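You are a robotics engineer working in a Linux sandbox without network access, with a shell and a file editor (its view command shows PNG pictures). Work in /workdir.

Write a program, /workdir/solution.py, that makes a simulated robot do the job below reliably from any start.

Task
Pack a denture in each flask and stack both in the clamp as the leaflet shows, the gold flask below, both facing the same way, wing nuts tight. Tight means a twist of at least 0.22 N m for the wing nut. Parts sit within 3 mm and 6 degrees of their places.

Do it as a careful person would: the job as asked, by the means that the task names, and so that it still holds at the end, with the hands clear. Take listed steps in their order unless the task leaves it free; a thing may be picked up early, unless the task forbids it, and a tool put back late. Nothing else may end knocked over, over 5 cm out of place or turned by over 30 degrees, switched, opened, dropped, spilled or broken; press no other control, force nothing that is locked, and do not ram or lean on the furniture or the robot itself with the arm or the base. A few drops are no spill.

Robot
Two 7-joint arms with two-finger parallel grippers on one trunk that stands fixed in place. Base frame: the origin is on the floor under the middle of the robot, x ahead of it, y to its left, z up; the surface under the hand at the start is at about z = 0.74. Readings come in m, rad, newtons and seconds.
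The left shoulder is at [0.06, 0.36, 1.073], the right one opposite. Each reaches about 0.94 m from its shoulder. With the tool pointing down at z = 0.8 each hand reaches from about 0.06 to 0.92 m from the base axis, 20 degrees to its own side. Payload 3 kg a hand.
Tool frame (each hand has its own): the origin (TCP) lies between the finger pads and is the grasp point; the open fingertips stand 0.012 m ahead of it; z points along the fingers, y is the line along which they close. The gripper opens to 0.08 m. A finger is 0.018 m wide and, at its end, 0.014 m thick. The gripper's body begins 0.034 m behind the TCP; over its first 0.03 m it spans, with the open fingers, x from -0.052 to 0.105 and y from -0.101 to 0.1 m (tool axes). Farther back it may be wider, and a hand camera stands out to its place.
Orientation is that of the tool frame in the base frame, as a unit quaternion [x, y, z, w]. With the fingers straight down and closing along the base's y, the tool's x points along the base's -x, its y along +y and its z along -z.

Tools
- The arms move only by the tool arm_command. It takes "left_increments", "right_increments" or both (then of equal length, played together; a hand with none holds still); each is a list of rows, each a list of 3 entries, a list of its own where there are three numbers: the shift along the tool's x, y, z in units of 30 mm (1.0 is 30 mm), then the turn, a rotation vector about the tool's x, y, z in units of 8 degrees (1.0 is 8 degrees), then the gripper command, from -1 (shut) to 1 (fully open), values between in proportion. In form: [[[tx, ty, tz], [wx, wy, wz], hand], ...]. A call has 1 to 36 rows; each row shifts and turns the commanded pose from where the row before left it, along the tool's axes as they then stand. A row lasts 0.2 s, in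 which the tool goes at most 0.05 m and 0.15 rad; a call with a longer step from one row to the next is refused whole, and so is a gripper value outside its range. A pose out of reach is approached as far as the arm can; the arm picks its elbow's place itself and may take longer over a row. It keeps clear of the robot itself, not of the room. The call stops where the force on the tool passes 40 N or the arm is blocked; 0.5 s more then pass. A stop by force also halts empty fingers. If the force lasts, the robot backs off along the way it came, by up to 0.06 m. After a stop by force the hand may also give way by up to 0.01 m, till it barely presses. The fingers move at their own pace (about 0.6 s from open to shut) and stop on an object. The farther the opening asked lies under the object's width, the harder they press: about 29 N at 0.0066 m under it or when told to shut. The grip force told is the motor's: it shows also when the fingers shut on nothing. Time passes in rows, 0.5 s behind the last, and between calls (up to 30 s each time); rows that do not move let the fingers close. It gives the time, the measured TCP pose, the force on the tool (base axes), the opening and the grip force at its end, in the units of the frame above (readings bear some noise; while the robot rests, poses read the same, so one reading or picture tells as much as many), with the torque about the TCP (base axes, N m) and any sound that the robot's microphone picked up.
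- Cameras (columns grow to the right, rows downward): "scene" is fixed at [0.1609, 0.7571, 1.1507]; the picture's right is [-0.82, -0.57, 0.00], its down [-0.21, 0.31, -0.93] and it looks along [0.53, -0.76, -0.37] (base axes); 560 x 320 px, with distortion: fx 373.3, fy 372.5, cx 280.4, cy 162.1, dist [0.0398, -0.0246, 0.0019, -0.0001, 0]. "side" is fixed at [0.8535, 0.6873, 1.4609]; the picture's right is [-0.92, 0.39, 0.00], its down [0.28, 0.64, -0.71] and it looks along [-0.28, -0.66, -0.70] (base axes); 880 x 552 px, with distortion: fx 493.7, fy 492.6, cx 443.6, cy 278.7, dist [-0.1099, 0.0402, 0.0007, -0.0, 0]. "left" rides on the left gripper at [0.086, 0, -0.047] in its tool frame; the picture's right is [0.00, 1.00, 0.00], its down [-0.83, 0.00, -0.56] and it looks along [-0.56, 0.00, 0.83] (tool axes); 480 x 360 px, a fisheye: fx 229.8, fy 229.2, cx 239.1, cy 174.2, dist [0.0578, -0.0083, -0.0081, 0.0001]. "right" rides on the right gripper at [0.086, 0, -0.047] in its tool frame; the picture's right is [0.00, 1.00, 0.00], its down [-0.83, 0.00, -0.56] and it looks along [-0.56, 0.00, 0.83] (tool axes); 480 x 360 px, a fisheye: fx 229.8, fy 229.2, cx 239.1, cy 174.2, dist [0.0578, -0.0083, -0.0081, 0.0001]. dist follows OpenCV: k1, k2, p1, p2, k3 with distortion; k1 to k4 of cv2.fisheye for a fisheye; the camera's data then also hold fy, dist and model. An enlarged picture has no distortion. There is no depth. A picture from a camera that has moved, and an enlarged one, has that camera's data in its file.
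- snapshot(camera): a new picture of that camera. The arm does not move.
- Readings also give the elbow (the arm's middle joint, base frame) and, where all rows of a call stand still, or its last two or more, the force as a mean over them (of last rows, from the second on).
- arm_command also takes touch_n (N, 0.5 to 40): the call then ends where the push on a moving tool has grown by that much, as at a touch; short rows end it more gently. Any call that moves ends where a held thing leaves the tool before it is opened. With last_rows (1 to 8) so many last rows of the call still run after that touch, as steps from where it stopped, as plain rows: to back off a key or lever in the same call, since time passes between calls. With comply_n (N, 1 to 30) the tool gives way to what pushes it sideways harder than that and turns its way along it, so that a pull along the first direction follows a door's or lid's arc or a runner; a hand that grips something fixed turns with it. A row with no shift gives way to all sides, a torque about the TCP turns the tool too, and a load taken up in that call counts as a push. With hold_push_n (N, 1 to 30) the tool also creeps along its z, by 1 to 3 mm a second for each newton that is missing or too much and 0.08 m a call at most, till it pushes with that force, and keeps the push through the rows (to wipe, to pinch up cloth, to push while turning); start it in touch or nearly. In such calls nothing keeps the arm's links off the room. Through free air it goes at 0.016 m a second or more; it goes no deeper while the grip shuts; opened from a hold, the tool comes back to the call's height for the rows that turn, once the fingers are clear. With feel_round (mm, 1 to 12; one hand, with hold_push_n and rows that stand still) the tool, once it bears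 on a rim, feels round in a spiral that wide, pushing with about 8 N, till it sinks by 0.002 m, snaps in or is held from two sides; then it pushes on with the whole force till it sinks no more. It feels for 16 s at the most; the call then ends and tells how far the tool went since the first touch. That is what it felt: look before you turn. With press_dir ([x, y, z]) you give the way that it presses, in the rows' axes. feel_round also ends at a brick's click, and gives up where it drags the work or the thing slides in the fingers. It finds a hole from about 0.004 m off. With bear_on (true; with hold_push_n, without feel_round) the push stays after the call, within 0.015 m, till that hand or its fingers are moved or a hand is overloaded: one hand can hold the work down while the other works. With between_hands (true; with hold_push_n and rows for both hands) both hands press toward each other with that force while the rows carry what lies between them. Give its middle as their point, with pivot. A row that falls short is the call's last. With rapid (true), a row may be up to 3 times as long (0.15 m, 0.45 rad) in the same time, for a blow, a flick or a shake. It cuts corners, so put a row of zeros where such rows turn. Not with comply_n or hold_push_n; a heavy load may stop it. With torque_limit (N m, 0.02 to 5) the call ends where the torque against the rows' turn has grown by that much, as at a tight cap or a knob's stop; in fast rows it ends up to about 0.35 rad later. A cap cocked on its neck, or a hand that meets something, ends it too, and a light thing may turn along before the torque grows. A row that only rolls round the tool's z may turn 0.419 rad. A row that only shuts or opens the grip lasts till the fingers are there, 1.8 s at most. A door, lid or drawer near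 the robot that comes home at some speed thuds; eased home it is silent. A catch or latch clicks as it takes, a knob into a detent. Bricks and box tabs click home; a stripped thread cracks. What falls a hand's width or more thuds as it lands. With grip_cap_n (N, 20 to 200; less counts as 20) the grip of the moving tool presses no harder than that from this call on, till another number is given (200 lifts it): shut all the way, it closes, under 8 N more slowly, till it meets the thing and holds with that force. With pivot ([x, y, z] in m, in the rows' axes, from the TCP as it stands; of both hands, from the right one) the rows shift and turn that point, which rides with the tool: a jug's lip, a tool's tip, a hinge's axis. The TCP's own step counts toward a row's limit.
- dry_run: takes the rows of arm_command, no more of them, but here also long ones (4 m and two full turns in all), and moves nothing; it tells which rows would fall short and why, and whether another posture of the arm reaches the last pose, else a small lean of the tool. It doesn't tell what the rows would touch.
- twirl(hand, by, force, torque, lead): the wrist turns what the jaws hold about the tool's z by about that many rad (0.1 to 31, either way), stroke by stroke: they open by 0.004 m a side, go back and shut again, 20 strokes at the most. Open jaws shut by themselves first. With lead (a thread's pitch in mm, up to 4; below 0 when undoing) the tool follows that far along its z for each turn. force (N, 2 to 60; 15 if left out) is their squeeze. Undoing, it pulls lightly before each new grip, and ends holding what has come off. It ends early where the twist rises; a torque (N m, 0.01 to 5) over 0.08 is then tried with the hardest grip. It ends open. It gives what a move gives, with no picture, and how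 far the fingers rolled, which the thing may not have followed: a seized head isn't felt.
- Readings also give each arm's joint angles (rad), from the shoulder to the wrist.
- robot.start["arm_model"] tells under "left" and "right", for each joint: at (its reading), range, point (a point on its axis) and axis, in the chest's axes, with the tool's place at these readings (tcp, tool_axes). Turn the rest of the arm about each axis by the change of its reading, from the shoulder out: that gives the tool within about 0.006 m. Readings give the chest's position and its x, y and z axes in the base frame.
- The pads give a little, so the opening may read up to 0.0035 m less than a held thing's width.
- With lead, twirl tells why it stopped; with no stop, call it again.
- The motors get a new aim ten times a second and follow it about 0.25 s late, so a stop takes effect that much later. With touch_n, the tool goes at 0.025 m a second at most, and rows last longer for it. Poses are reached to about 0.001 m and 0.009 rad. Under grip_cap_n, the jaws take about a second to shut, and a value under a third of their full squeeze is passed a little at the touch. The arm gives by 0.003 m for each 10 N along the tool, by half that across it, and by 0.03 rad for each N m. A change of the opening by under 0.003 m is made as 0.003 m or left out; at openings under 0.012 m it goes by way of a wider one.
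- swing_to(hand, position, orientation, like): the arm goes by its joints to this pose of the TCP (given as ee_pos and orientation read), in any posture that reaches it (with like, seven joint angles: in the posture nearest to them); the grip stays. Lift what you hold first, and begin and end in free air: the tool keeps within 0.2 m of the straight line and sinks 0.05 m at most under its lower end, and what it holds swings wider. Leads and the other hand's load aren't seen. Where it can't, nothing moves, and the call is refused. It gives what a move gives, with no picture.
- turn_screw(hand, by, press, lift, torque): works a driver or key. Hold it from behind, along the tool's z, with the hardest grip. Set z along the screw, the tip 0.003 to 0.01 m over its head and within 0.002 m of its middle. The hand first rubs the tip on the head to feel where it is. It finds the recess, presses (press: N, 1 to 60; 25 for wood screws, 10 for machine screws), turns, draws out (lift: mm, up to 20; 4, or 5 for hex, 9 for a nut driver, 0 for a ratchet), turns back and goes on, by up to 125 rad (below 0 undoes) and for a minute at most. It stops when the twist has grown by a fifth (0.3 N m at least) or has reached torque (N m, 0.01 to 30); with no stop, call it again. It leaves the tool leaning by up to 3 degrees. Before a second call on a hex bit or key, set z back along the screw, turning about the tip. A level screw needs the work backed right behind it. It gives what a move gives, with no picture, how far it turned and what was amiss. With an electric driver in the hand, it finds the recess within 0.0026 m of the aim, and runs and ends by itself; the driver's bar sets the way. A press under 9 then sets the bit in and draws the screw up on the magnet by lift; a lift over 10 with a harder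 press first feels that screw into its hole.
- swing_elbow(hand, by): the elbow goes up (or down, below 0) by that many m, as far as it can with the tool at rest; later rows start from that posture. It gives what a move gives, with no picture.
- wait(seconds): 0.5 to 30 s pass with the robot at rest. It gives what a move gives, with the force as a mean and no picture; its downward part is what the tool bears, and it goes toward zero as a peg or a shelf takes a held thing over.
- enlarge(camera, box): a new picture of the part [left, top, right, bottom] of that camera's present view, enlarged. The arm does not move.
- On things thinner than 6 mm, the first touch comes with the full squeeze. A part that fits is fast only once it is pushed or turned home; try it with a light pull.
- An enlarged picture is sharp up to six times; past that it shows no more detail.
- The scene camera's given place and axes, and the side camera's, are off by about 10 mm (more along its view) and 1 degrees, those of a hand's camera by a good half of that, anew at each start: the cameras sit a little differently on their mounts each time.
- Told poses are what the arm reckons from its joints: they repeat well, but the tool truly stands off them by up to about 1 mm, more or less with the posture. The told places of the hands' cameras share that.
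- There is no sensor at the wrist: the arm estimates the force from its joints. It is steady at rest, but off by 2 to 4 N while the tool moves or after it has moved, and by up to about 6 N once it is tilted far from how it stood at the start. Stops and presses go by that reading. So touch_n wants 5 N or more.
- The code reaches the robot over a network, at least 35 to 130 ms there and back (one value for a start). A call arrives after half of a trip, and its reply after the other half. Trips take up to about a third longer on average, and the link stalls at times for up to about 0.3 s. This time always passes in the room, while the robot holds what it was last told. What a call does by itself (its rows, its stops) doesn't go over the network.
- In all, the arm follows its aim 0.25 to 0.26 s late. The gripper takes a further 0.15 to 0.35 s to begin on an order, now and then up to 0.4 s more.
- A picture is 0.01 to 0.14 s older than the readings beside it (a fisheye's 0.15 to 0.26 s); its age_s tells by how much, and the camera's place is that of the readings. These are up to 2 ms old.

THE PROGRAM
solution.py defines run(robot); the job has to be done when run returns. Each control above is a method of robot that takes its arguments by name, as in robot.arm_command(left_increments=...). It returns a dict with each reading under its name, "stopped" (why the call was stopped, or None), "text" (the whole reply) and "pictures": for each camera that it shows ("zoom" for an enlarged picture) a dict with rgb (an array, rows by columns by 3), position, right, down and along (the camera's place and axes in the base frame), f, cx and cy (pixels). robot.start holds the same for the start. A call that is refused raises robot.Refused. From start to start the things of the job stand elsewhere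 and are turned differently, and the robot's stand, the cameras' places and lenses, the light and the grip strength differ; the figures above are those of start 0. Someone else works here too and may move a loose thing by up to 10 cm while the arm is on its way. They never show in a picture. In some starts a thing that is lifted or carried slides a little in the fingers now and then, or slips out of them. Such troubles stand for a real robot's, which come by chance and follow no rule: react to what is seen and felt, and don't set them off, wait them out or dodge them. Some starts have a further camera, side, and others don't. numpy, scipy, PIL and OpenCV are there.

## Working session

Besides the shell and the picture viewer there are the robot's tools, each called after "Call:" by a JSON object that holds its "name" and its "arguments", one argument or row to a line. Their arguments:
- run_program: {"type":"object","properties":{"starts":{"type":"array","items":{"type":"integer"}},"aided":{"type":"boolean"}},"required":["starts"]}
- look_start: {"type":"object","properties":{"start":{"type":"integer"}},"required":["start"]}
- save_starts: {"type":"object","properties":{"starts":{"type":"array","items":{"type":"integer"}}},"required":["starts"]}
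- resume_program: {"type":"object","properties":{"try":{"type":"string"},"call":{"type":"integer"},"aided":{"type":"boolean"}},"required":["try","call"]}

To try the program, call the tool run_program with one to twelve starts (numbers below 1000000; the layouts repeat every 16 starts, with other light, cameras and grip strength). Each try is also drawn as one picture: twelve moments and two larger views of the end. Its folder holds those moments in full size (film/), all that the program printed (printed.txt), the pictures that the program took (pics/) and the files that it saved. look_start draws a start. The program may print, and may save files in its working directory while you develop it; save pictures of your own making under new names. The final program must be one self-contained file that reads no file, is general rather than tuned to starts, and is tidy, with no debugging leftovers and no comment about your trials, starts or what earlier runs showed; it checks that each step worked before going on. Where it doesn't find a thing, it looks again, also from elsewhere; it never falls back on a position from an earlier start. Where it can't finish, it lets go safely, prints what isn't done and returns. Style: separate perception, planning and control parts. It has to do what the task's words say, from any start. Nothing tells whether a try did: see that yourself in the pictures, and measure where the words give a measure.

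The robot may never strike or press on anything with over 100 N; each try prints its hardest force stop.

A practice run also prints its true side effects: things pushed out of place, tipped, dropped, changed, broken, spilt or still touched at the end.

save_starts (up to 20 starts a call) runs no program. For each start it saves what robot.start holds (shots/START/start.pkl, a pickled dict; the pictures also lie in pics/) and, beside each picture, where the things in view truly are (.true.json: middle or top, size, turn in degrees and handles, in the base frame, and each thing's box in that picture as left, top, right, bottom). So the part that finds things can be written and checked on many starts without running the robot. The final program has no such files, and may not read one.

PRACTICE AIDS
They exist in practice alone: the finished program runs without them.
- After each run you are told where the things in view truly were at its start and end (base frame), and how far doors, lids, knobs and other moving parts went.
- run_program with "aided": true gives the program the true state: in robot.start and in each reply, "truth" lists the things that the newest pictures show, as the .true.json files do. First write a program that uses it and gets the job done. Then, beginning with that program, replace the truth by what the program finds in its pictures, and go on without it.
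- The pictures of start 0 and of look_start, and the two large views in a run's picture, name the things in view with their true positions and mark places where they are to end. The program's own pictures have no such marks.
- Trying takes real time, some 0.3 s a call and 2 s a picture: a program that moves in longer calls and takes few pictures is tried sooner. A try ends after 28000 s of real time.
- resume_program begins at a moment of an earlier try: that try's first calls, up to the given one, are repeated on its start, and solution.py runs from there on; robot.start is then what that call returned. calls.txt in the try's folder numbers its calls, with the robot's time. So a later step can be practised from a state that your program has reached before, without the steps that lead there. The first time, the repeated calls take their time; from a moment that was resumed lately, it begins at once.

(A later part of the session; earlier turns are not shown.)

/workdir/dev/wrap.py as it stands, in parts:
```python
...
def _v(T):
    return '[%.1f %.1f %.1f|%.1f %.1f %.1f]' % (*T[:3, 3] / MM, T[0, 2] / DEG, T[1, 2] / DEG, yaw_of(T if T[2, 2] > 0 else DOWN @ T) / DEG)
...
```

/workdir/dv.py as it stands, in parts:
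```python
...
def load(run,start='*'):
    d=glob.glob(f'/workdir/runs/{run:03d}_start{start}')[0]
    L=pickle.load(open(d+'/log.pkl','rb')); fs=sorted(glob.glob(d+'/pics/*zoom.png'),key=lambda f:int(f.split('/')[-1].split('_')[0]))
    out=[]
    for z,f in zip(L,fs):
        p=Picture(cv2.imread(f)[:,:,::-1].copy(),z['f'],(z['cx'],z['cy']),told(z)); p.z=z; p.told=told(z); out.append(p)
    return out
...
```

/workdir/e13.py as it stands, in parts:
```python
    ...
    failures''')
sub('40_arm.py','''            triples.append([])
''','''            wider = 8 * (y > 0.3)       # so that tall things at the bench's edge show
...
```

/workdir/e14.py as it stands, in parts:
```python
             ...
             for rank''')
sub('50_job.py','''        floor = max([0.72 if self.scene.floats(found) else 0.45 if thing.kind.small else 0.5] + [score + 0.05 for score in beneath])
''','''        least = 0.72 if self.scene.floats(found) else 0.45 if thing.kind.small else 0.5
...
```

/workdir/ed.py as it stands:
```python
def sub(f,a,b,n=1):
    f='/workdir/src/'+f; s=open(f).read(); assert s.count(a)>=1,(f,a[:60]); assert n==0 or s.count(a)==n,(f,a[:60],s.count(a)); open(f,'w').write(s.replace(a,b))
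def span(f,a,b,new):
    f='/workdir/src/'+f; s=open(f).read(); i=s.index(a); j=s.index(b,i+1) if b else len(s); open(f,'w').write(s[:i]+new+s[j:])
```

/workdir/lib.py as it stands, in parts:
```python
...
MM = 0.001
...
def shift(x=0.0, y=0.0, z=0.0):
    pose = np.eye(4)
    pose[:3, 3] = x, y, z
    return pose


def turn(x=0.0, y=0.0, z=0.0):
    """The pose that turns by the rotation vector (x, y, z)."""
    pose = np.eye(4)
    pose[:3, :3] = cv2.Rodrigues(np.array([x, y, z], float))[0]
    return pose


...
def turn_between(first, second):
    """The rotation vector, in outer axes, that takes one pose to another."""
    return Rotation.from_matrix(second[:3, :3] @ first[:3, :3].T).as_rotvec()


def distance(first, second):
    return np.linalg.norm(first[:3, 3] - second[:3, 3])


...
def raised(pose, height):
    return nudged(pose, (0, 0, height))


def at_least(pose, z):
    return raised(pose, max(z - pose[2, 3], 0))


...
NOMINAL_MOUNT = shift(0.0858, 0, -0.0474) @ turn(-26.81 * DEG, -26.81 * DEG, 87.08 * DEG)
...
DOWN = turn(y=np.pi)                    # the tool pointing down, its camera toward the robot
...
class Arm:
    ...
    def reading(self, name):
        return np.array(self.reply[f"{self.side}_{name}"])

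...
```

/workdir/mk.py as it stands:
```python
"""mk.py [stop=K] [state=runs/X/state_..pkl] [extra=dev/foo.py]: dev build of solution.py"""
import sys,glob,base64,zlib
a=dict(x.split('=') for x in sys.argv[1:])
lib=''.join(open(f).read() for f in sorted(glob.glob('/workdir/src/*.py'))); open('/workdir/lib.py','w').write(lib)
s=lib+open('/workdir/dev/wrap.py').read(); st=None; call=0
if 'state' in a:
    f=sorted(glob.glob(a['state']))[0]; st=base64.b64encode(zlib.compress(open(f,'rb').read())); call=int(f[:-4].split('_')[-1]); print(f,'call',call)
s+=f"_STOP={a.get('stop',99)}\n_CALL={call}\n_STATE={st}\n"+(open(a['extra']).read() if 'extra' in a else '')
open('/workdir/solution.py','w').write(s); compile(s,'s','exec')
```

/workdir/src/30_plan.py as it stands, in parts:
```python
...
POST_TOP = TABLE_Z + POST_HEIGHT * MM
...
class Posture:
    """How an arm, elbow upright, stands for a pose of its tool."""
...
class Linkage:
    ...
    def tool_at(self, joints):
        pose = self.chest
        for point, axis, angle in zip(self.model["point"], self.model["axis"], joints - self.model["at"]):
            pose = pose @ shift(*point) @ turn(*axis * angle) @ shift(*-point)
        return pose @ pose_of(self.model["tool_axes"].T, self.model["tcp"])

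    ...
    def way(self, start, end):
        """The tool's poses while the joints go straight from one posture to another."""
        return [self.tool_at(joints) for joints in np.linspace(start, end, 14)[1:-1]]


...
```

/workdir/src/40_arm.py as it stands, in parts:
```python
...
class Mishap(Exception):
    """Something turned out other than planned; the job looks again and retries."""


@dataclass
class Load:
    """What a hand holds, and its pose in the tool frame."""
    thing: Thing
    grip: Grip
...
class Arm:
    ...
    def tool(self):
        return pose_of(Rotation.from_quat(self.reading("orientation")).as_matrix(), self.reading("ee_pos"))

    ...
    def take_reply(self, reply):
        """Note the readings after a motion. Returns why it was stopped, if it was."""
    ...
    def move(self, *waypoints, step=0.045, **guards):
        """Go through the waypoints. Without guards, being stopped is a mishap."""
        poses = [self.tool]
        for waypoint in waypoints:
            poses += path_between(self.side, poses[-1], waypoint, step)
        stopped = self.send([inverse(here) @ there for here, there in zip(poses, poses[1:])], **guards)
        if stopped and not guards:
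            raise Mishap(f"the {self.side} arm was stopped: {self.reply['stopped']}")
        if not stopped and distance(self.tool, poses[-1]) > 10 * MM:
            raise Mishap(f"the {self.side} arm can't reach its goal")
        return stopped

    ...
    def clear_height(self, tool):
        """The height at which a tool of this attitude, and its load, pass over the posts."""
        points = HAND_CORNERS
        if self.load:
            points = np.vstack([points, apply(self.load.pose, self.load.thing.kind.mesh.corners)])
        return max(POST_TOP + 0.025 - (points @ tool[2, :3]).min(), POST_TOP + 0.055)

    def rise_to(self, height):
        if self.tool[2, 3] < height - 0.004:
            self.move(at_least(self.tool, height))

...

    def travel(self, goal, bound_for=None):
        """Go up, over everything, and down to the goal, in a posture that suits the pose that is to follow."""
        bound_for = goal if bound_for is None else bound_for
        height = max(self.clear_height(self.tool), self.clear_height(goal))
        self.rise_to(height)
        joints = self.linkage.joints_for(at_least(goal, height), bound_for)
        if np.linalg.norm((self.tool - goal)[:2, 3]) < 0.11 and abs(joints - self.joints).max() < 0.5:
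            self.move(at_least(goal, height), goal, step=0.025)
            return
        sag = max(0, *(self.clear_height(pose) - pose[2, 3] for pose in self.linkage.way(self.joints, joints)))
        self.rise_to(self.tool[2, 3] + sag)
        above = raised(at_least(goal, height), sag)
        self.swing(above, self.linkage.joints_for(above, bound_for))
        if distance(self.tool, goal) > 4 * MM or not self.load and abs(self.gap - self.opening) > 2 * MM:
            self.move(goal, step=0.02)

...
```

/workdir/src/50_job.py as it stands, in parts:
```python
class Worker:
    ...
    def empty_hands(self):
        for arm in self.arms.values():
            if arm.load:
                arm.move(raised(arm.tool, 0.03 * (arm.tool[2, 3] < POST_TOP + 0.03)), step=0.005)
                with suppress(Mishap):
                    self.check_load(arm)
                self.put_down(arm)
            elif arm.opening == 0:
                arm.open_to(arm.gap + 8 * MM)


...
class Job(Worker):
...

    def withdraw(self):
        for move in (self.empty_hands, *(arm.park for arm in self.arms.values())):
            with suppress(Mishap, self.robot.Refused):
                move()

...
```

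View /workdir/runs/032_start66/film.png

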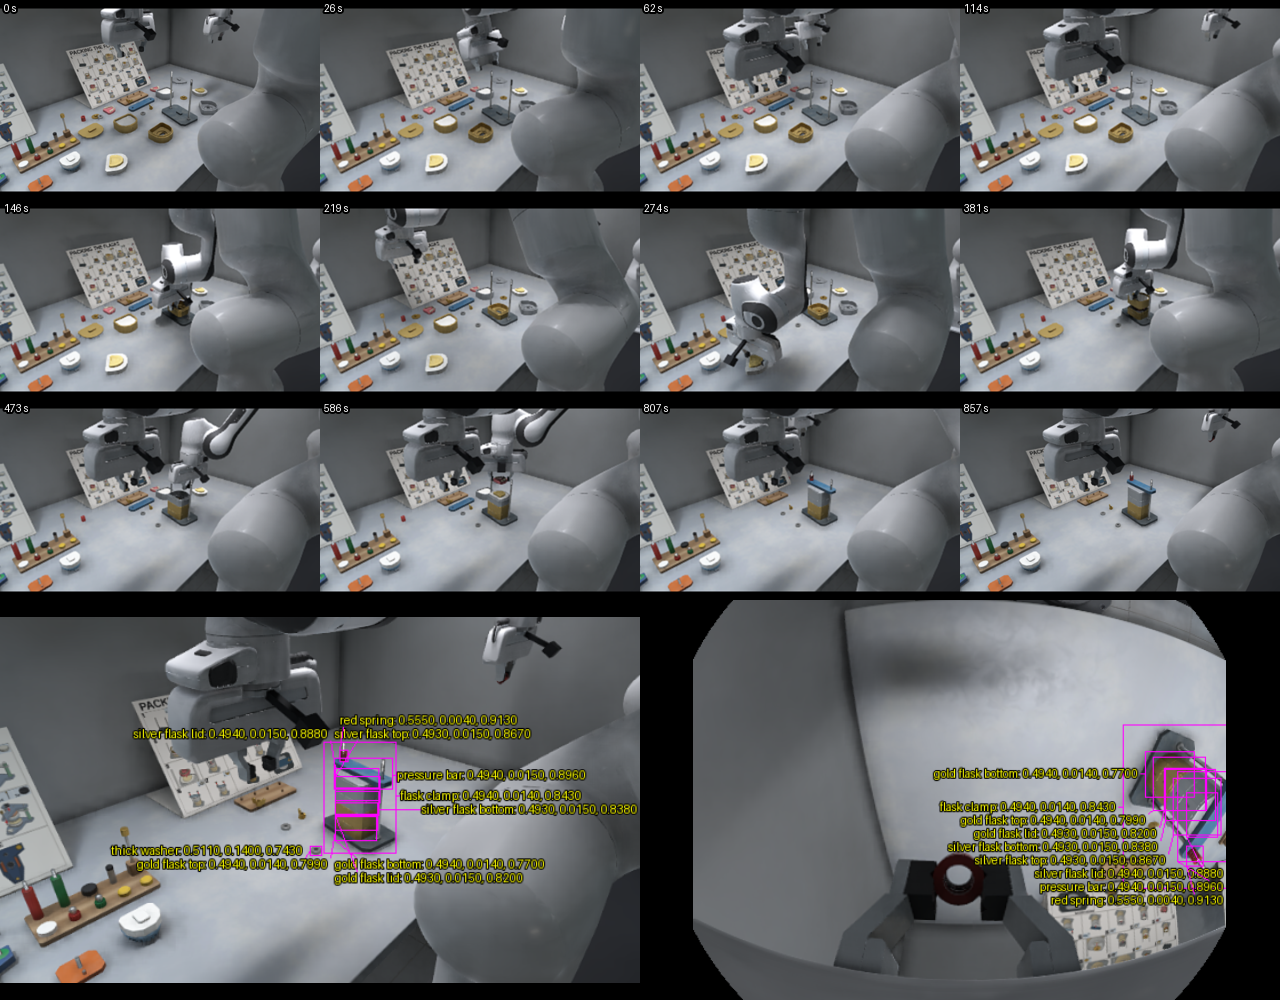

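```bash
cd /workdir && python - <<'E'
import json,glob,numpy as np
from lib import *
np.set_printoptions(precision=3,suppress=True)
for f in sorted(glob.glob('runs/032_start66/pics/*.json'))[-22:]:
    j=json.load(open(f)); ax=np.stack([j['right'],j['down'],j['along']],1); R=ax@NOMINAL_MOUNT[:3,:3].T; p=np.array(j['position'])-R@NOMINAL_MOUNT[:3,3]
    print(f[-13:],p,'x',R[:,0],'z',R[:,2])
E
sed -n 1,150p src/30_plan.py
```

```text
622_zoom.json [0.507 0.006 0.989] x [0.005 1.    0.004] z [-0.009  0.004 -1.   ]
624_zoom.json [0.603 0.006 0.989] x [0.001 1.    0.001] z [-0.002  0.001 -1.   ]
626_zoom.json [0.555 0.005 0.974] x [0. 1. 0.] z [-0.002  0.    -1.   ]
631_zoom.json [0.555 0.005 0.947] x [ 0.  1. -0.] z [-0.002 -0.    -1.   ]
633_zoom.json [0.555 0.004 1.007] x [0. 1. 0.] z [-0.003  0.    -1.   ]
637_zoom.json [ 0.794 -0.263  1.007] x [-0.98  -0.198 -0.002] z [ 0.001  0.005 -1.   ]
639_zoom.json [ 0.774 -0.165  1.008] x [-0.98  -0.198 -0.001] z [ 0.     0.002 -1.   ]
644_zoom.json [ 0.908 -0.192  0.855] x [0.598 0.375 0.708] z [ 0.6    0.377 -0.706]
646_zoom.json [ 0.907 -0.193  0.786] x [0.598 0.375 0.708] z [ 0.6    0.377 -0.706]
653_zoom.json [ 0.908 -0.192  0.816] x [0.598 0.376 0.709] z [ 0.6    0.377 -0.706]
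657_zoom.json [ 0.908 -0.191  1.057] x [0.597 0.376 0.708] z [ 0.599  0.377 -0.706]
660_zoom.json [ 0.908 -0.191  1.061] x [0.594 0.381 0.709] z [ 0.596  0.383 -0.706]
663_zoom.json [ 0.907 -0.191  1.063] x [0.594 0.381 0.708] z [ 0.596  0.383 -0.706]
666_zoom.json [ 0.907 -0.192  1.067] x [0.594 0.381 0.708] z [ 0.596  0.383 -0.706]
669_zoom.json [ 0.906 -0.192  1.07 ] x [0.59  0.385 0.71 ] z [ 0.601  0.377 -0.704]
672_zoom.json [ 0.906 -0.193  1.076] x [0.586 0.381 0.715] z [ 0.605  0.382 -0.699]
675_zoom.json [ 0.905 -0.192  1.079] x [0.586 0.381 0.715] z [ 0.605  0.381 -0.699]
678_zoom.json [ 0.905 -0.192  1.081] x [0.582 0.386 0.715] z [ 0.601  0.387 -0.699]
681_zoom.json [ 0.904 -0.193  1.085] x [0.582 0.386 0.715] z [ 0.602  0.387 -0.699]
684_zoom.json [ 0.904 -0.193  1.088] x [0.582 0.386 0.715] z [ 0.602  0.387 -0.699]
688_zoom.json [ 0.905 -0.193  1.091] x [0.582 0.386 0.715] z [ 0.602  0.387 -0.699]
691_zoom.json [ 0.903 -0.192  1.095] x [0.575 0.387 0.721] z [ 0.608  0.387 -0.693]
# =============================================================================
# Planning
# =============================================================================

DOWN = turn(y=np.pi)                    # the tool pointing down, its camera toward the robot
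OUTWARD = {"left": 1, "right": -1}
PARKED = np.array([0.38, 0.38, 1.06])   # where the left hand waits, the right one opposite
MEETING = shift(0.5, 0, 1.12)           # where a part passes from hand to hand
UPPER_ARM, UPPER_CRANK = 0.3266, 14.63 * DEG
FOREARM, FOREARM_CRANK = 0.3928, 12.13 * DEG
WRIST_RISE, WRIST_OFFSET = 0.207, 0.088
ROLL_MIDDLE, ROLL_SPAN = -0.785, 2.7    # of the last joint, a margin left
PAD_TIP, PAD_HALF_WIDTH = 12 * MM, 9 * MM
THREAD_LEAD = 1.25 * MM / (2 * np.pi)
POST_TOP = TABLE_Z + POST_HEIGHT * MM
HAND_BOXES = MM * np.array([
    [(-23, -101, -100), (23, 101, -34)],    # palm
    [(-32, -40, -104), (32, 40, -64)],      # flange
    [(-53, -16, -88), (0, 16, -46)],        # block opposite the camera
    [(20, -5, -105), (90, 5, -55)],         # camera stalk
    [(73, -12, -76), (106, 12, -34)],       # camera
    [(-26, -88, -140), (26, 88, -100)]])    # guiding grip


def finger_boxes(gap):
    one = MM * np.array([[(-9, 0, -6.5), (9, 14.5, 11)], [(-10, 8, -15), (10, 21, -6.5)],
                         [(-10.5, 11, -36), (10.5, 25.5, -15)]]) + (0, gap / 2, 0)
    return np.concatenate([one, np.sort(one * (1, -1, 1), axis=1)])


def box_corners(boxes):
    return np.array([corner for box in boxes for corner in itertools.product(*box.T)])


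def box_clearance(boxes, points):
    """The least distance of points (one in each column) from any of the boxes."""
    return (abs(points - boxes.mean(1)[..., None]) - np.ptp(boxes, axis=1)[..., None] / 2).max(1).min(initial=1.0)


def cylinder_clearance(middle, axis, radius, half_length, points):
    points = points - middle[:, None]
    along = axis @ points
    return np.maximum(np.sqrt(abs((points ** 2).sum(0) - along ** 2)) - radius, abs(along) - half_length).min(initial=1.0)


HAND_CORNERS = box_corners(HAND_BOXES)


def shoulder_of(side):
    return np.array([0.06, 0.36 * OUTWARD[side], 1.073])


class Posture:
    """How an arm, elbow upright, stands for a pose of its tool."""

    def __init__(self, side, tool):
        mirror, axis = OUTWARD[side], tool[:3, 2]
        flange = tool[:3, 3] - WRIST_RISE * axis - shoulder_of(side)

        def solve(roll):
            """For angles of the last joint: how far the wrist's hinge is off square to the forearm, and the rest."""
            link = -np.outer(np.cos(roll), tool[:3, 0]) - np.outer(mirror * np.sin(roll), tool[:3, 1])
            hinge = np.outer(np.cos(roll), tool[:3, 1]) - np.outer(mirror * np.sin(roll), tool[:3, 0])
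            x, y, z = (flange - WRIST_OFFSET * link).T
            bearing, rise, stretch = np.arctan2(y, x), np.arctan2(z, np.hypot(x, y)), np.sqrt(x * x + y * y + z * z)
            upper, lower = (np.arccos(np.clip((near ** 2 + stretch ** 2 - far ** 2) / (2 * near * stretch), -1, 1))
                            for near, far in ((UPPER_ARM, FOREARM), (FOREARM, UPPER_ARM)))
            lift, pitch = np.pi / 2 - rise - upper - UPPER_CRANK, rise - lower - FOREARM_CRANK
            forearm = np.stack([np.cos(bearing) * np.cos(pitch), np.sin(bearing) * np.cos(pitch), np.sin(pitch)], 1)
            twist = np.arctan2(hinge[:, 2] / np.cos(pitch), hinge[:, 1] * np.cos(bearing) - hinge[:, 0] * np.sin(bearing))
            joints = np.stack([-mirror * bearing, lift, 0 * roll, np.pi / 2 - lift - pitch, -mirror * twist,
                               np.arctan2((forearm * link).sum(1), forearm @ axis), roll], 1)
            return (forearm * hinge).sum(1), joints, stretch, link, hinge, forearm

        rolls, step = np.linspace(ROLL_MIDDLE - np.pi, ROLL_MIDDLE + np.pi, 49, retstep=True)
        miss = solve(rolls)[0]
        roots = np.flatnonzero(miss[:-1] * miss[1:] <= 0)
        _, joints, stretch, *axes = solve(rolls[roots] - step * miss[roots] / np.diff(miss)[roots])
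        roll = abs(joints[:, 6] - ROLL_MIDDLE)
        across = max(-mirror * tool[1, 3], 0)
        apart = np.linalg.norm((flange + shoulder_of(side) - PARKED * (1, -mirror, 1))[:2])
        allowed = ((stretch > 0.22) & (stretch < 0.708) & (roll < ROLL_SPAN) & (joints[:, 5] > -0.4)
                   & (abs(joints[:, 4]) < 2.0) & (across < 0.14) & (apart > 0.235))
        strain = ((np.maximum(stretch - 0.66, 0) / 0.04) ** 2 + (np.maximum(roll - 2.0, 0) / 0.45) ** 2
                  + (np.maximum(abs(joints[:, 4]) - 0.8, 0) / 0.6) ** 2 + 3 * across)
        best = np.argmin(strain - 1000 * allowed)
        self.reachable, self.stretch, self.strain, self.joints = allowed[best], stretch[best], strain[best], joints[best]
        self.link, hinge, self.forearm = (vectors[best] @ tool[:3, :3] for vectors in axes)
        self.hinge = -mirror * hinge        # toward the side on which the forearm bulges

    def clearance(self, points):
        """The least distance of points, given in the tool frame, from the wrist and the forearm."""
        axis = np.array([0, 0, 1.0])
        flange = -WRIST_RISE * axis
        wrist = flange - WRIST_OFFSET * self.link
        solids = [(flange, axis, 0.045, 0.11), ((flange + wrist) / 2, axis, 0.048, 0.05),
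                  (wrist + 0.035 * self.hinge, self.hinge, 0.049, 0.092),
                  (wrist - 0.1 * self.forearm + 0.085 * self.hinge, self.forearm, 0.046, 0.1),
                  (wrist - 0.2 * self.forearm, self.forearm, 0.06, 0.1)]
        return min(cylinder_clearance(*solid, points) for solid in solids) if points.size else 1.0


class Surroundings:
    """The obstacles that matter to a hand at work near a point."""

    def __init__(self, obstacles, point, margin=2.5 * MM):
        apart, height = np.linalg.norm(obstacles[:, :2] - point[:2], axis=1), obstacles[:, 2] - TABLE_Z
        self.close = obstacles[apart < 0.11]
        self.near = obstacles[(apart < 0.2) & (height > 0.008)]
        self.tall = obstacles[(apart < 0.5) & (height > 0.07)]
        self.margin, self.costs = margin, {}

    def cost(self, side, tool, gap):
        """How awkward a pose of the tool is; infinite if it is out of reach or the arm would touch something."""
        key = side, gap, *np.round(tool.ravel(), 4)
        if key not in self.costs:
            self.costs[key] = self.assess(side, tool, finger_boxes(gap))
        return self.costs[key]

    def assess(self, side, tool, fingers):
        def local(points, above=0.0):
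            return np.ascontiguousarray(apply(inverse(tool), points[points[:, 2] > above]).T)

        _, rightmost, hand_z = apply(tool, HAND_CORNERS).min(0)
        finger_z = tool[2, 3] + (fingers * tool[2, :3]).min(1).sum(1).min()
        if min(finger_z + 2.5 * MM, hand_z) < TABLE_Z + self.margin or rightmost < BENCH[0, 1] - 0.01:
            return np.inf
        finger_room = box_clearance(fingers, local(self.close, finger_z - 0.5 * MM))
        posture = finger_room > self.margin - 2.2 * MM and Posture(side, tool)
        if not (posture and posture.reachable):
            return np.inf
        room = min(hand_z - TABLE_Z + 3 * MM, box_clearance(HAND_BOXES, local(self.near, hand_z - 0.014)),
                   posture.clearance(local(self.tall)))
        above = room > self.margin and Posture(side, at_least(tool, POST_TOP + 0.08))
        if not above or above.stretch > 0.712:
            return np.inf
        return (posture.strain + min(6 * (above.joints[6] - posture.joints[6]) ** 2, 6) + 4 * max(-tool[2, 0], 0)
                + 4 * max(1 - finger_room / 0.005, 0) ** 2 + 6 * max(1 - room / 0.014, 0) ** 2 + 12 * max(1 - room / 0.006, 0))


@dataclass(frozen=True)
class Grip:
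    """A way to pinch a part, in its frame, in millimetres and degrees."""
    at: tuple               # the middle between the two contacts
    direction: float        # along which the fingers close
    width: float
    height: float           # how far the pinched faces reach above the contacts
    depth: float            # how far the fingertips may reach below them
    cost: float = 0.0
    under: bool = False     # whether the hand comes from the part's underside
```

```bash
cd /workdir && grep -n -A62 'class Linkage' src/30_plan.py | cut -d- -f2- ; grep -n -A22 'def path_between' src/30_plan.py | cut -d- -f2-; cat > solution.py <<'E'
import numpy as np
from scipy.spatial.transform import Rotation
def run(robot):
    r=robot.start
    r=robot.wait(seconds=0.5)
    print(r['right_ee_pos'],r['right_joint angles'])
    R=Rotation.from_quat(r['right_orientation']).as_matrix()
    up=(R.T@np.array([0,0,1.0])).tolist()
    print(robot.dry_run(right_increments=[[up,[0,0,0],-1]]*12)['text'][:600])
    for k in range(11):
        r=robot.arm_command(right_increments=[[up,[0,0,0],-1]])
        print(r['right_ee_pos'],r['right_joint angles'],r['right_force'],r['stopped'])
    print(r['text'][:500])
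E
```

```text
459:class Linkage:
    """An arm's joints, as the robot describes them."""

    def __init__(self, side, start):
        self.side, self.chest = side, shift(*start["chest position"])
        self.model = {name: np.array(values) for name, values in start["arm_model"][side].items()}

    def tool_at(self, joints):
        pose = self.chest
        for point, axis, angle in zip(self.model["point"], self.model["axis"], joints - self.model["at"]):
            pose = pose @ shift(*point) @ turn(*axis * angle) @ shift(*-point)
        return pose @ pose_of(self.model["tool_axes"].T, self.model["tcp"])

    def joints_for(self, tool, bound_for):
        """Joint angles for a pose, such that the arm goes on from there to another with its elbow upright."""
        def miss(joints):
            pose = self.tool_at(joints)
            return np.r_[(pose - tool)[:3, 3], 0.3 * turn_between(tool, pose), 0.005 * (joints - wished)]

        low, high = self.model["range"].T
        wished = np.clip(Posture(self.side, bound_for).joints, low + 0.25, high - 0.25)
        return least_squares(miss, wished, bounds=(low + 0.2, high - 0.2)).x

    def way(self, start, end):
        """The tool's poses while the joints go straight from one posture to another."""
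        return [self.tool_at(joints) for joints in np.linspace(start, end, 14)[1:-1]]


def plan_stroke(side, nut):
    """Where the tool takes a nut on its post, and how far the wrist can then turn it."""
    last = middle_spin(side, nut[:3, 3]) - np.pi / 2
    angle = (yaw_of(nut) - last - 0.7) % np.pi + 0.7
    return shift(*nut[:3, 3]) @ shift(z=PAD_TIP + 2.5 * MM) @ turn(z=last + angle) @ DOWN, angle


def path_between(side, start, end, step, turn_step=0.13):
    """Poses along a straight line, the wrist turning the way that keeps it off its limit."""
    first, last = (np.r_[pose[:3, 3], lean_and_spin(side, pose)] for pose in (start, end))
    if abs(wrap(last[5] - first[5])) < 1.0:
        last[5] = first[5] + wrap(last[5] - first[5])
    count = int(max(distance(start, end) / step, np.linalg.norm(last[3:] - first[3:]) * 1.05 / turn_step)) + 1
    return [shift(*state[:3]) @ turn(*state[3:5]) @ turn(z=state[5]) @ DOWN
            for state in np.linspace(first, last, count + 1)[1:]]


@dataclass
class Step:
    """One picture of the leaflet: a part, and how it sits on the part of an earlier step."""
    kind: Kind
    colour: str
    support: int            # how many steps back; 0 for the clamp
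    rise: float             # above the support's foot, mm
    entry: float = 0.0      # how far above its seat the part first meets the stack, mm
    posts: tuple = ()       # the posts that it slides over


def leaflet_steps():
    steps = []
    for colour, support, rise in (("gold", 0, 14), ("silver", 1, 11.8)):
        steps += [Step(BOTTOM, colour, support, rise, 8), Step(DISC, "gold", 1, 8.8, 5), Step(MOULD, "gold", 2, 13, 20),
                  Step(DENTURE, "red", 1, 19.3, 8), Step(TOP, colour, 4, 27, 23), Step(LID, colour, 1, 29.2, 7)]
    steps.append(Step(BAR, "any", 1, 11.8, posts=(0, 1)))
    steps += [Step(SPRING, "red", 1 + post, 11.8, posts=(post,)) for post in (0, 1)]
494:def path_between(side, start, end, step, turn_step=0.13):
    """Poses along a straight line, the wrist turning the way that keeps it off its limit."""
    first, last = (np.r_[pose[:3, 3], lean_and_spin(side, pose)] for pose in (start, end))
    if abs(wrap(last[5] - first[5])) < 1.0:
        last[5] = first[5] + wrap(last[5] - first[5])
    count = int(max(distance(start, end) / step, np.linalg.norm(last[3:] - first[3:]) * 1.05 / turn_step)) + 1
    return [shift(*state[:3]) @ turn(*state[3:5]) @ turn(z=state[5]) @ DOWN
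            for state in np.linspace(first, last, count + 1)[1:]]


@dataclass
class Step:
    """One picture of the leaflet: a part, and how it sits on the part of an earlier step."""
    kind: Kind
    colour: str
    support: int            # how many steps back; 0 for the clamp
    rise: float             # above the support's foot, mm
    entry: float = 0.0      # how far above its seat the part first meets the stack, mm
    posts: tuple = ()       # the posts that it slides over


def leaflet_steps():
    steps = []
```

Call:
{"name": "resume_program", "arguments": {
  "try": "032_start66",
  "call": 605
}}

```text
start 66: the program ran to its end; ended at 835 s after 13 calls; force stops 1, the hardest at 40 N; side effects: fl spring1 is still touched; picture: runs/033_start66/film.png
truly, at the start (base frame, m): flask clamp middle [0.494, 0.014, 0.843], turned 171.0 degrees; gold flask bottom middle [0.449, 0.182, 0.756], turned -87.0 degrees; knock-out disc middle [0.77, 0.287, 0.747], turned -113.0 degrees; plaster mould middle [0.45, 0.402, 0.754], turned -39.0 degrees; upper denture middle [0.768, 0.211, 0.748], turned 1.0 degrees; gold flask top middle [0.6, 0.239, 0.758], turned -93.0 degrees; gold flask lid middle [0.676, 0.361, 0.749], turned -85.0 degrees; silver flask bottom middle [0.422, -0.127, 0.756], turned -46.0 degrees; knock-out disc middle [0.588, -0.144, 0.747], turned 178.0 degrees; plaster mould middle [0.552, -0.251, 0.754], turned -112.0 degrees; upper denture middle [0.77, -0.112, 0.748], turned -101.0 degrees; silver flask top middle [0.675, -0.093, 0.758], turned -98.0 degrees; silver flask lid middle [0.757, -0.311, 0.749], turned 159.0 degrees; pressure bar middle [0.697, 0.065, 0.746], turned -90.0 degrees; red spring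 middle [0.784, 0.342, 0.751], turned -9.0 degrees; thick washer middle [0.748, 0.277, 0.747], turned 169.0 degrees
truly, at the end (base frame, m): flask clamp middle [0.494, 0.014, 0.843], turned 171.0 degrees; gold flask bottom middle [0.494, 0.014, 0.77], turned -10.0 degrees; knock-out disc middle [0.495, 0.014, 0.769], turned 60.0 degrees; plaster mould middle [0.494, 0.014, 0.781], turned -9.0 degrees; upper denture middle [0.495, 0.014, 0.795], turned -10.0 degrees; gold flask top middle [0.494, 0.014, 0.799], turned -10.0 degrees; gold flask lid middle [0.493, 0.015, 0.82], turned -10.0 degrees; silver flask bottom middle [0.493, 0.015, 0.838], turned -10.0 degrees; knock-out disc middle [0.493, 0.015, 0.837], turned 110.0 degrees; plaster mould middle [0.493, 0.015, 0.849], turned -11.0 degrees; upper denture middle [0.493, 0.016, 0.863], turned -10.0 degrees; silver flask top middle [0.493, 0.015, 0.867], turned -10.0 degrees; silver flask lid middle [0.494, 0.015, 0.888], turned -10.0 degrees; pressure bar middle [0.494, 0.015, 0.896], turned 171.0 degrees; red spring middle [0.555, 0.004, 0.913], turned -13.0 degrees; thick washer middle [0.511, 0.14, 0.743], turned -129.0 degrees
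[0.9065, -0.1947, 0.8168] [0.604, 1.344, -0.761, 1.016, 1.775, 0.611, 1.81]
right hand would fall short: row 9, 10, 11, 12 (row 9: joint 7 at its end (1 is at the shoulder); short by 0.029 m and 0.0 rad; another posture of the arm reaches the last pose)
[0.9066, -0.1938, 0.8469] [0.623, 1.279, -0.77, 1.068, 1.738, 0.628, 1.827] [1.8, 0.0, -1.7] None
[0.9066, -0.1933, 0.8774] [0.656, 1.237, -0.82, 1.108, 1.728, 0.667, 1.855] [3.1, -2.0, -1.5] None
[0.9068, -0.1941, 0.906] [0.67, 1.187, -0.836, 1.14, 1.682, 0.686, 1.885] [1.3, -1.1, -1.3] None
[0.9065, -0.194, 0.9369] [0.682, 1.136, -0.852, 1.161, 1.637, 0.707, 1.915] [0.9, -0.4, -1.2] None
[0.9065, -0.194, 0.9665] [0.709, 1.11, -0.906, 1.175, 1.62, 0.747, 1.953] [1.9, -1.6, -2.7] None
[0.906, -0.1929, 0.9965] [0.717, 1.068, -0.923, 1.18, 1.571, 0.77, 1.991] [2.3, -0.9, -1.2] None
[0.9065, -0.1926, 1.028] [0.719, 1.035, -0.941, 1.169, 1.522, 0.796, 2.035] [1.9, -0.8, -0.9] None
[0.9062, -0.1926, 1.0567] [0.761, 1.058, -1.07, 1.155, 1.573, 0.88, 2.075] [3.2, -0.6, -0.8] None
[0.9062, -0.1926, 1.0584] [0.759, 1.056, -1.068, 1.155, 1.571, 0.88, 2.075] [1.8, -1.7, -1.4] None
[0.9059, -0.1934, 1.0621] [0.756, 1.049, -1.068, 1.154, 1.567, 0.888, 2.07] [2.9, -2.1, -1.0] None
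[0.9059, -0.1935, 1.0663] [0.756, 1.045, -1.07, 1.15, 1.562, 0.892, 2.077] [1.7, 0.2, -2.5] None
time: 835.1
left_ee_pos: [0.3797, 0.3801, 1.0596]
left_orientation: [0.001, 1.0, -0.003, 0.0]
left_force: [0.3, 0.8, -2.3]
left_ft_torque: [-0.08, -0.04, 0.06]
left_finger_gap: 0.0237
left_grip_force: 0.1
left_joint angles: [-0.052, -0.726, -0.012, 2.759, -0.002, 1.108, -0.061]
left_elbow: [-0.088, 0.3531, 1.364]
right_ee_pos: [0.9059, -0.1935, 1.0663]
right_orientation: [0.886, 0.259, 0.369, -0.107]
right_force: [1.7, 0.2, -2.5]
right_ft_torque: [0.01, 0.0, -0.04]
right_finger_gap: 0.017
right_
```

```bash
cd /workdir && cp tmp/lib_032.py solution.py
```

```text
(no output)
```

```bash
cd /workdir && grep -h -i -c "refus" runs/031_start*/printed.txt | tr '\n' ' '; grep -h -i "refus" runs/031_start*/printed.txt runs/028_start*/printed.txt | cut -c1-220 | head; cat > e15.py <<'E'
from ed import *
span('30_plan.py','    def joints_for(self, tool, bound_for):','    def way(self','''    def joints_near(self, tool, like, stiffness=0.3):
        """Joint angles, off their ends and like the given ones, that come nearest to a pose; stiffness weighs its attitude."""
        def miss(joints):
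            pose = self.tool_at(joints)
            return np.r_[(pose - tool)[:3, 3], stiffness * turn_between(tool, pose), 0.005 * (joints - wished)]

        low, high = self.model["range"].T
        wished = np.clip(like, low + 0.25, high - 0.25)
        return least_squares(miss, wished, bounds=(low + 0.2, high - 0.2)).x

    def joints_for(self, tool, bound_for):
        """Joint angles for a pose, such that the arm goes on from there to another with its elbow upright."""
        return self.joints_near(tool, Posture(self.side, bound_for).joints)

''')
sub('40_arm.py','''looks again and retries."""

''','''looks again and retries."""


class OutOfReach(Mishap):
    """An arm fell short of its goal."""

''')
sub('40_arm.py','raise Mishap(f"the {self.side} arm can\'t reach its goal")','raise OutOfReach(f"the {self.side} arm can\'t reach its goal")',2)
span('40_arm.py','    def rise_to(self','    def travel(self','''    def rise_to(self, height, step=0.045):
        """Go straight up; at the end of a joint or of the reach, go on by the joints and let the hand turn."""
        goal = at_least(self.tool, height)
        if distance(self.tool, goal) < 4 * MM:
            return
        try:
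            self.move(goal, step=step)
        except OutOfReach:
            joints = self.linkage.joints_near(goal, self.joints, 0.04)
            self.swing(self.linkage.tool_at(joints), joints)

    def swing(self, goal, joints):
        """Go by the joints to a pose, or as near to it as they come; by rows along that way if that is refused."""
        for pose in (goal, self.linkage.tool_at(joints)):
            with suppress(self.robot.Refused):
                if self.take_reply(self.robot.swing_to(hand=self.side, position=pose[:3, 3].tolist(), like=joints.tolist(),
                                                       orientation=Rotation.from_matrix(pose[:3, :3]).as_quat().tolist())):
                    raise Mishap(f"the {self.side} arm was stopped: {self.reply['stopped']}")
                return
        self.move(*(at_least(pose, self.clear_height(pose)) for pose in self.linkage.way(self.joints, joints)), goal)

''')
sub('50_job.py','''                arm.move(raised(arm.tool, 0.03 * (arm.tool[2, 3] < POST_TOP + 0.03)), step=0.005)
''','''                if arm.tool[2, 3] < POST_TOP + 0.03:
                    arm.rise_to(arm.tool[2, 3] + 0.03, step=0.005)
''')
sub('50_job.py','''    def withdraw(self):
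        for move in (self.empty_hands, *(arm.park for arm in self.arms.values())):
''','''    def withdraw(self):
        """Set down what is held and take the hands clear; what fails at first is tried again from there."""
        for move in 3 * [self.empty_hands, *(arm.park for arm in self.arms.values())]:
''')
E
python e15.py && python mk.py; cat dev/wrap.py
```

```text
0 0 0 0 0 0 0 0 0 0 0 0 

# ---------------- dev wrapper ----------------
import pickle, io, base64, zlib, time, traceback
_G = globals()
class _P(pickle.Pickler):
    def persistent_id(s, o):
        if isinstance(o, _Rec): return 'ROBOT'
        if isinstance(o, Kind) or (isinstance(o, type) and o.__module__ == Kind.__module__):
            return next(k for k, v in _G.items() if v is o)
def _dumps(o):
    b = io.BytesIO(); _P(b).dump(o); return b.getvalue()
def _loads(b, robot):
    u = pickle.Unpickler(io.BytesIO(b)); u.persistent_load = lambda k: robot if k == 'ROBOT' else _G[k]; return u.load()
def _v(T):
    return '[%.1f %.1f %.1f|%.1f %.1f %.1f]' % (*T[:3, 3] / MM, T[0, 2] / DEG, T[1, 2] / DEG, yaw_of(T if T[2, 2] > 0 else DOWN @ T) / DEG)
class _Rec:
    def __init__(s, robot, n=0):
        s.r = robot; s.start = robot.start; s.Refused = robot.Refused; s.n = n; s.f = open('replies.pkl', 'wb'); s.t = 0
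        s.keep('start', {}, robot.start)
    def keep(s, name, kw, r):
        r = dict(r)
        r['pictures'] = {c: dict(p, rgb=cv2.imencode('.png', p['rgb'])[1]) for c, p in (r.get('pictures') or {}).items()}
        pickle.dump((s.n, name, kw, r), s.f); s.f.flush()
    def __getattr__(s, name):
        def call(**kw):
            try: r = getattr(s.r, name)(**kw)
            except s.Refused as e:
                print('  REFUSED', name, e); raise
            s.n += 1; s.keep(name, kw, r); s.t = r.get('time', s.t)
            if r.get('stopped') and 'as much as was asked' not in r['stopped']: print('  #%d STOP %s' % (s.n, r['stopped'][:110]))
            if 'feel_round' in kw: print('  #%d FEEL' % s.n, [l for l in r['text'].split('\n') if not l.startswith(('left_', 'right_', 'chest', 'time'))])
            for word in ('sound', 'heard', 'reach', 'short', 'leant'):
                if word in r['text']: i = r['text'].index(word); print('  #%d TEXT %r' % (s.n, r['text'][max(i - 60, 0):i + 90])); break
            return r
        return call
_R = [None]; _HOOK = [None]
def _trace():
    loc = locate
    def locate_(mesh, pictures, guesses, *a, **k):
        fit = loc(mesh, pictures, guesses, *a, **k); st = [f.name for f in traceback.extract_stack()]
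        if 'read_survey' not in st:
            name = next((n for n, v in _G.items() if isinstance(v, Kind) and v.mesh is mesh), '?')
            print('  #%d %s/%s %s %.2f %s d%s' % (_R[0].n, st[-3][:8], st[-2][:8], name, fit.score, _v(fit.pose), np.round((fit.pose - guesses[len(guesses) // 2])[:3, 3] / MM, 1)))
            if _HOOK[0]: _HOOK[0](_R[0].n, name, mesh, pictures, guesses, a, k, fit)
        return fit
    _G['locate'] = locate_
    pl = plainest
    def plainest_(fits, *a):
        fit = pl(fits, *a); st = [f.name for f in traceback.extract_stack()]
        if 'read_survey' not in st: print('  #%d => %s %s %s' % (_R[0].n, st[-2][:8], ' '.join('%.2f%s' % (f.score, '*' * (f is fit)) for f in fits), _v(fit.pose)))
        return fit
    _G['plainest'] = plainest_
    def after(cls, name, text):
        f = getattr(cls, name, None)
        def g(s, *a, **k):
            r = f(s, *a, **k); _R[0].n > 30 and print('  #%d %s %s' % (_R[0].n, name, text(s, r, *a))); return r
        if f: setattr(cls, name, g)
    after(Worker, 'lower', lambda s, r, arm, *a: '%.1f F%s' % (r / MM, np.round(arm.reading('force'), 1)))
    after(Arm, 'open_to', lambda s, r, o: '%.1f gap %.1f N %.0f F%s %s' % (o / MM, s.gap / MM, s.reading('grip_force'), np.round(s.reading('force')), _v(s.tool)))
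    after(Scene, 'read_survey', lambda s, r, *a: ' '.join('%s(%.0f,%.0f)%.2f' % (t.kind.name.split()[-1], *t.middle[:2] / MM, t.score) for t in s.things + s.doubtful))
    after(Job, 'stroke', lambda s, r, arm, nut, pace, tq: '%s %.1f %s' % (r, pace / DEG, _v(nut.pose)))
    tg = Job.tighten
    def tighten_(s):
        print('STEP 19 tighten call %d t=%.0f' % (_R[0].n, _R[0].t))
        if _R[0].f: open('state_19_%d.pkl' % _R[0].n, 'wb').write(_dumps(s))
        if 19 >= _STOP: raise _Stop
        tg(s); print('DONE t=%.0f cpu=%.0f mishaps %d' % (_R[0].t, time.process_time(), open('log.txt').read().count('MISHAP')))
    Job.tighten = tighten_
    pick = Worker.pick
    def pick_(s, thing, t, *a, **k):
        print('  pick %s %s %s lean %.0f cost %.1f %s -> %s' % (thing.kind.name, _v(thing.pose), t.side, np.arccos(-t.tool[2, 2].clip(-1)) / DEG, t.cost, (t.grip.at, t.grip.direction), _v(t.held)))
        return pick(s, thing, t, *a, **k)
    Worker.pick = pick_
    Mishap.__init__ = lambda s, *a: (print('  #%d MISHAP' % _R[0].n, *a), Exception.__init__(s, *a))[1]
    fp = Job.fit_part
    def fit_part_(s, step, *a):
        k = len(s.scene.stack); print('STEP %d %s call %d t=%.0f cpu=%.0f' % (k, step.kind.name, _R[0].n, _R[0].t, time.process_time()))
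        if _R[0].f: open('state_%02d_%d.pkl' % (k, _R[0].n), 'wb').write(_dumps(s))
        if k >= _STOP: raise _Stop
        return fp(s, step, *a)
    Job.fit_part = fit_part_
class _Stop(BaseException): pass
_run = run
def _resume(job): job.work()
def run(robot):
    import sys; out = sys.stdout; sys.stdout = open('log.txt', 'w', buffering=1)
    _trace(); rec = _R[0] = _Rec(robot, _CALL)
    try:
        if _STATE:
            job = _loads(zlib.decompress(base64.b64decode(_STATE)), rec); job.steps = leaflet_steps(); job.setbacks = 0; vars(job.scene).setdefault('fixtures', job.scene.clutter)
            for a in job.arms.values(): a.linkage = Linkage(a.side, _MODEL)
            _resume(job)
        else: _run(rec)
    except _Stop: pass
    except Exception: print(traceback.format_exc()[-700:])
    sys.stdout = out; print(open('log.txt').read().strip().split('\n')[-1][:200])
_MODEL = {'arm_model': {'left': {'at': [0.1213, 0.13893, 0.08831, 1.96367, -0.01396, 1.03934, 0.21468], 'range': [[-2.86234, 2.86234], [-1.72788, 1.72788], [-2.86234, 2.86234], [0.10472, 3.03687], [-2.86234, 2.86234], [-0.57596, 3.12414], [-3.64774, 2.07694]], 'point': [[0.06, 0.36, 0.0], [0.06, 0.36, 0.0], [0.1034, 0.3547, 0.313], [0.1834, 0.3376, 0.3016], [0.5478, 0.2588, 0.1782], [0.5478, 0.2588, 0.1782], [0.6338, 0.24, 0.0712]], 'axis': [[0.0, 0.0, -1.0], [0.1211, 0.9926, 0.0], [-0.1375, 0.0168, -0.9904], [0.2073, 0.9782, -0.0122], [-0.8421, 0.1848, 0.5066], [0.2142, 0.9768, -0.0002], [-0.0001, 0.0002, 1.0]], 'slides': [False, False, False, False, False, False, False], 'tcp': [0.6338, 0.24, -0.0288], 'tool_axes': [[-1.0, 0.0013, -0.0001], [0.0013, 1.0, -0.0002], [0.0001, -0.0002, -1.0]]}, 'right': {'at': [0.19949, -0.1878, 0.09093, 2.33054, 0.02042, 0.99711, 0.27768], 'range': [[-2.86234, 2.86234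], [-1.72788, 1.72788], [-2.86234, 2.86234], [0.10472, 3.03687], [-2.86234, 2.86234], [-0.57596, 3.12414], [-3.64774, 2.07694]], 'point': [[0.06, -0.36, 0.0], [0.06, -0.36, 0.0], [0.0022, -0.3717, 0.3104], [0.0798, -0.3484, 0.3258], [0.4327, -0.246, 0.187], [0.4327, -0.246, 0.187], [0.5174, -0.2218, 0.0801]], 'axis': [[0.0, 0.0, 1.0], [-0.1982, 0.9802, 0.0], [-0.183, -0.037, 0.9824], [-0.2848, 0.9585, -0.0169], [0.8082, 0.2305, -0.5419], [-0.2742, 0.9617, 0.0002], [0.0008, 0.0004, -1.0]], 'slides': [False, False, False, False, False, False, False], 'tcp': [0.5175, -0.2218, -0.0199], 'tool_axes': [[-1.0, -0.0001, -0.0008], [-0.0001, 1.0, 0.0004], [0.0008, 0.0004, -1.0]]}}, 'chest position': [0.0, 0.0, 1.0731]}
```

```bash
cd /workdir && cat > dev/rise.py <<'E'

def run(robot):
    robot.start.update(_MODEL)
    arm = Arm(robot, 'right'); arm.opening = 0
    def show(t): print(t, _v(arm.tool), arm.joints, arm.gap, arm.reading('force'))
    arm.rise_to(1.15); show('rise')
    arm.rise_to(1.25); show('rise')
    arm.travel(shift(0.6, -0.2, 0.85) @ DOWN); show('travel')
E
python mk.py extra=dev/rise.py
```

```text
(no output)
```

Call:
{"name": "resume_program", "arguments": {
  "try": "032_start66",
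  "call": 605
}}

```text
start 66: the program ran to its end; ended at 835 s after 6 calls; force stops 0; side effects: fl spring1 is still touched; picture: runs/034_start66/film.png
truly, at the start (base frame, m): flask clamp middle [0.494, 0.014, 0.843], turned 171.0 degrees; gold flask bottom middle [0.449, 0.182, 0.756], turned -87.0 degrees; knock-out disc middle [0.77, 0.287, 0.747], turned -113.0 degrees; plaster mould middle [0.45, 0.402, 0.754], turned -39.0 degrees; upper denture middle [0.768, 0.211, 0.748], turned 1.0 degrees; gold flask top middle [0.6, 0.239, 0.758], turned -93.0 degrees; gold flask lid middle [0.676, 0.361, 0.749], turned -85.0 degrees; silver flask bottom middle [0.422, -0.127, 0.756], turned -46.0 degrees; knock-out disc middle [0.588, -0.144, 0.747], turned 178.0 degrees; plaster mould middle [0.552, -0.251, 0.754], turned -112.0 degrees; upper denture middle [0.77, -0.112, 0.748], turned -101.0 degrees; silver flask top middle [0.675, -0.093, 0.758], turned -98.0 degrees; silver flask lid middle [0.757, -0.311, 0.749], turned 159.0 degrees; pressure bar middle [0.697, 0.065, 0.746], turned -90.0 degrees; red spring middle [0.784, 0.342, 0.751], turned -9.0 degrees; thick washer middle [0.748, 0.277, 0.747], turned 169.0 degrees
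truly, at the end (base frame, m): flask clamp middle [0.494, 0.014, 0.843], turned 171.0 degrees; gold flask bottom middle [0.494, 0.014, 0.77], turned -10.0 degrees; gold flask top middle [0.494, 0.014, 0.799], turned -10.0 degrees; gold flask lid middle [0.493, 0.015, 0.82], turned -10.0 degrees; silver flask bottom middle [0.493, 0.015, 0.838], turned -10.0 degrees; silver flask top middle [0.493, 0.015, 0.867], turned -10.0 degrees; silver flask lid middle [0.494, 0.015, 0.888], turned -10.0 degrees; pressure bar middle [0.494, 0.015, 0.896], turned 171.0 degrees; red spring middle [0.555, 0.004, 0.913], turned -13.0 degrees; thick washer middle [0.511, 0.14, 0.743], turned -129.0 degrees; red spring middle [0.6, -0.201, 0.841], turned 114.0 degrees; thick washer middle [0.63, 0.12, 0.743], turned 120.0 degrees; wing nut middle [0.752, 0.101, 0.76], turned 35.0 degrees; wing nut middle [0.637, 0.059, 0.75], turned -16.0 degrees; parts board middle [0.785, 0.05, 0.749], turned -90.0 degrees; blue upper cast middle [0.554, 0.505, 0.761], turned -90.0 degrees
rise [906.0 -193.8 1149.7|38.4 26.6 139.2] [ 0.723  0.894 -0.977  1.157  1.567  0.836  1.876] 0.017 [ 1.7 -1.2 -2.4]
rise [905.0 -194.9 1245.7|38.4 26.5 139.3] [ 0.688  0.93  -1.166  0.955  1.566  1.011  2.077] 0.017 [ 1.4  0.  -3.1]
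travel [600.1 -200.4 850.6|0.0 0.1 0.1] [ 0.3    0.389 -0.012  2.173  0.01   0.578  0.281] 0.017 [-0.2  0.3  1.4]
```

```bash
cd /workdir && python mk.py && cp lib.py tmp/lib_035.py
```

```text
(no output)
```

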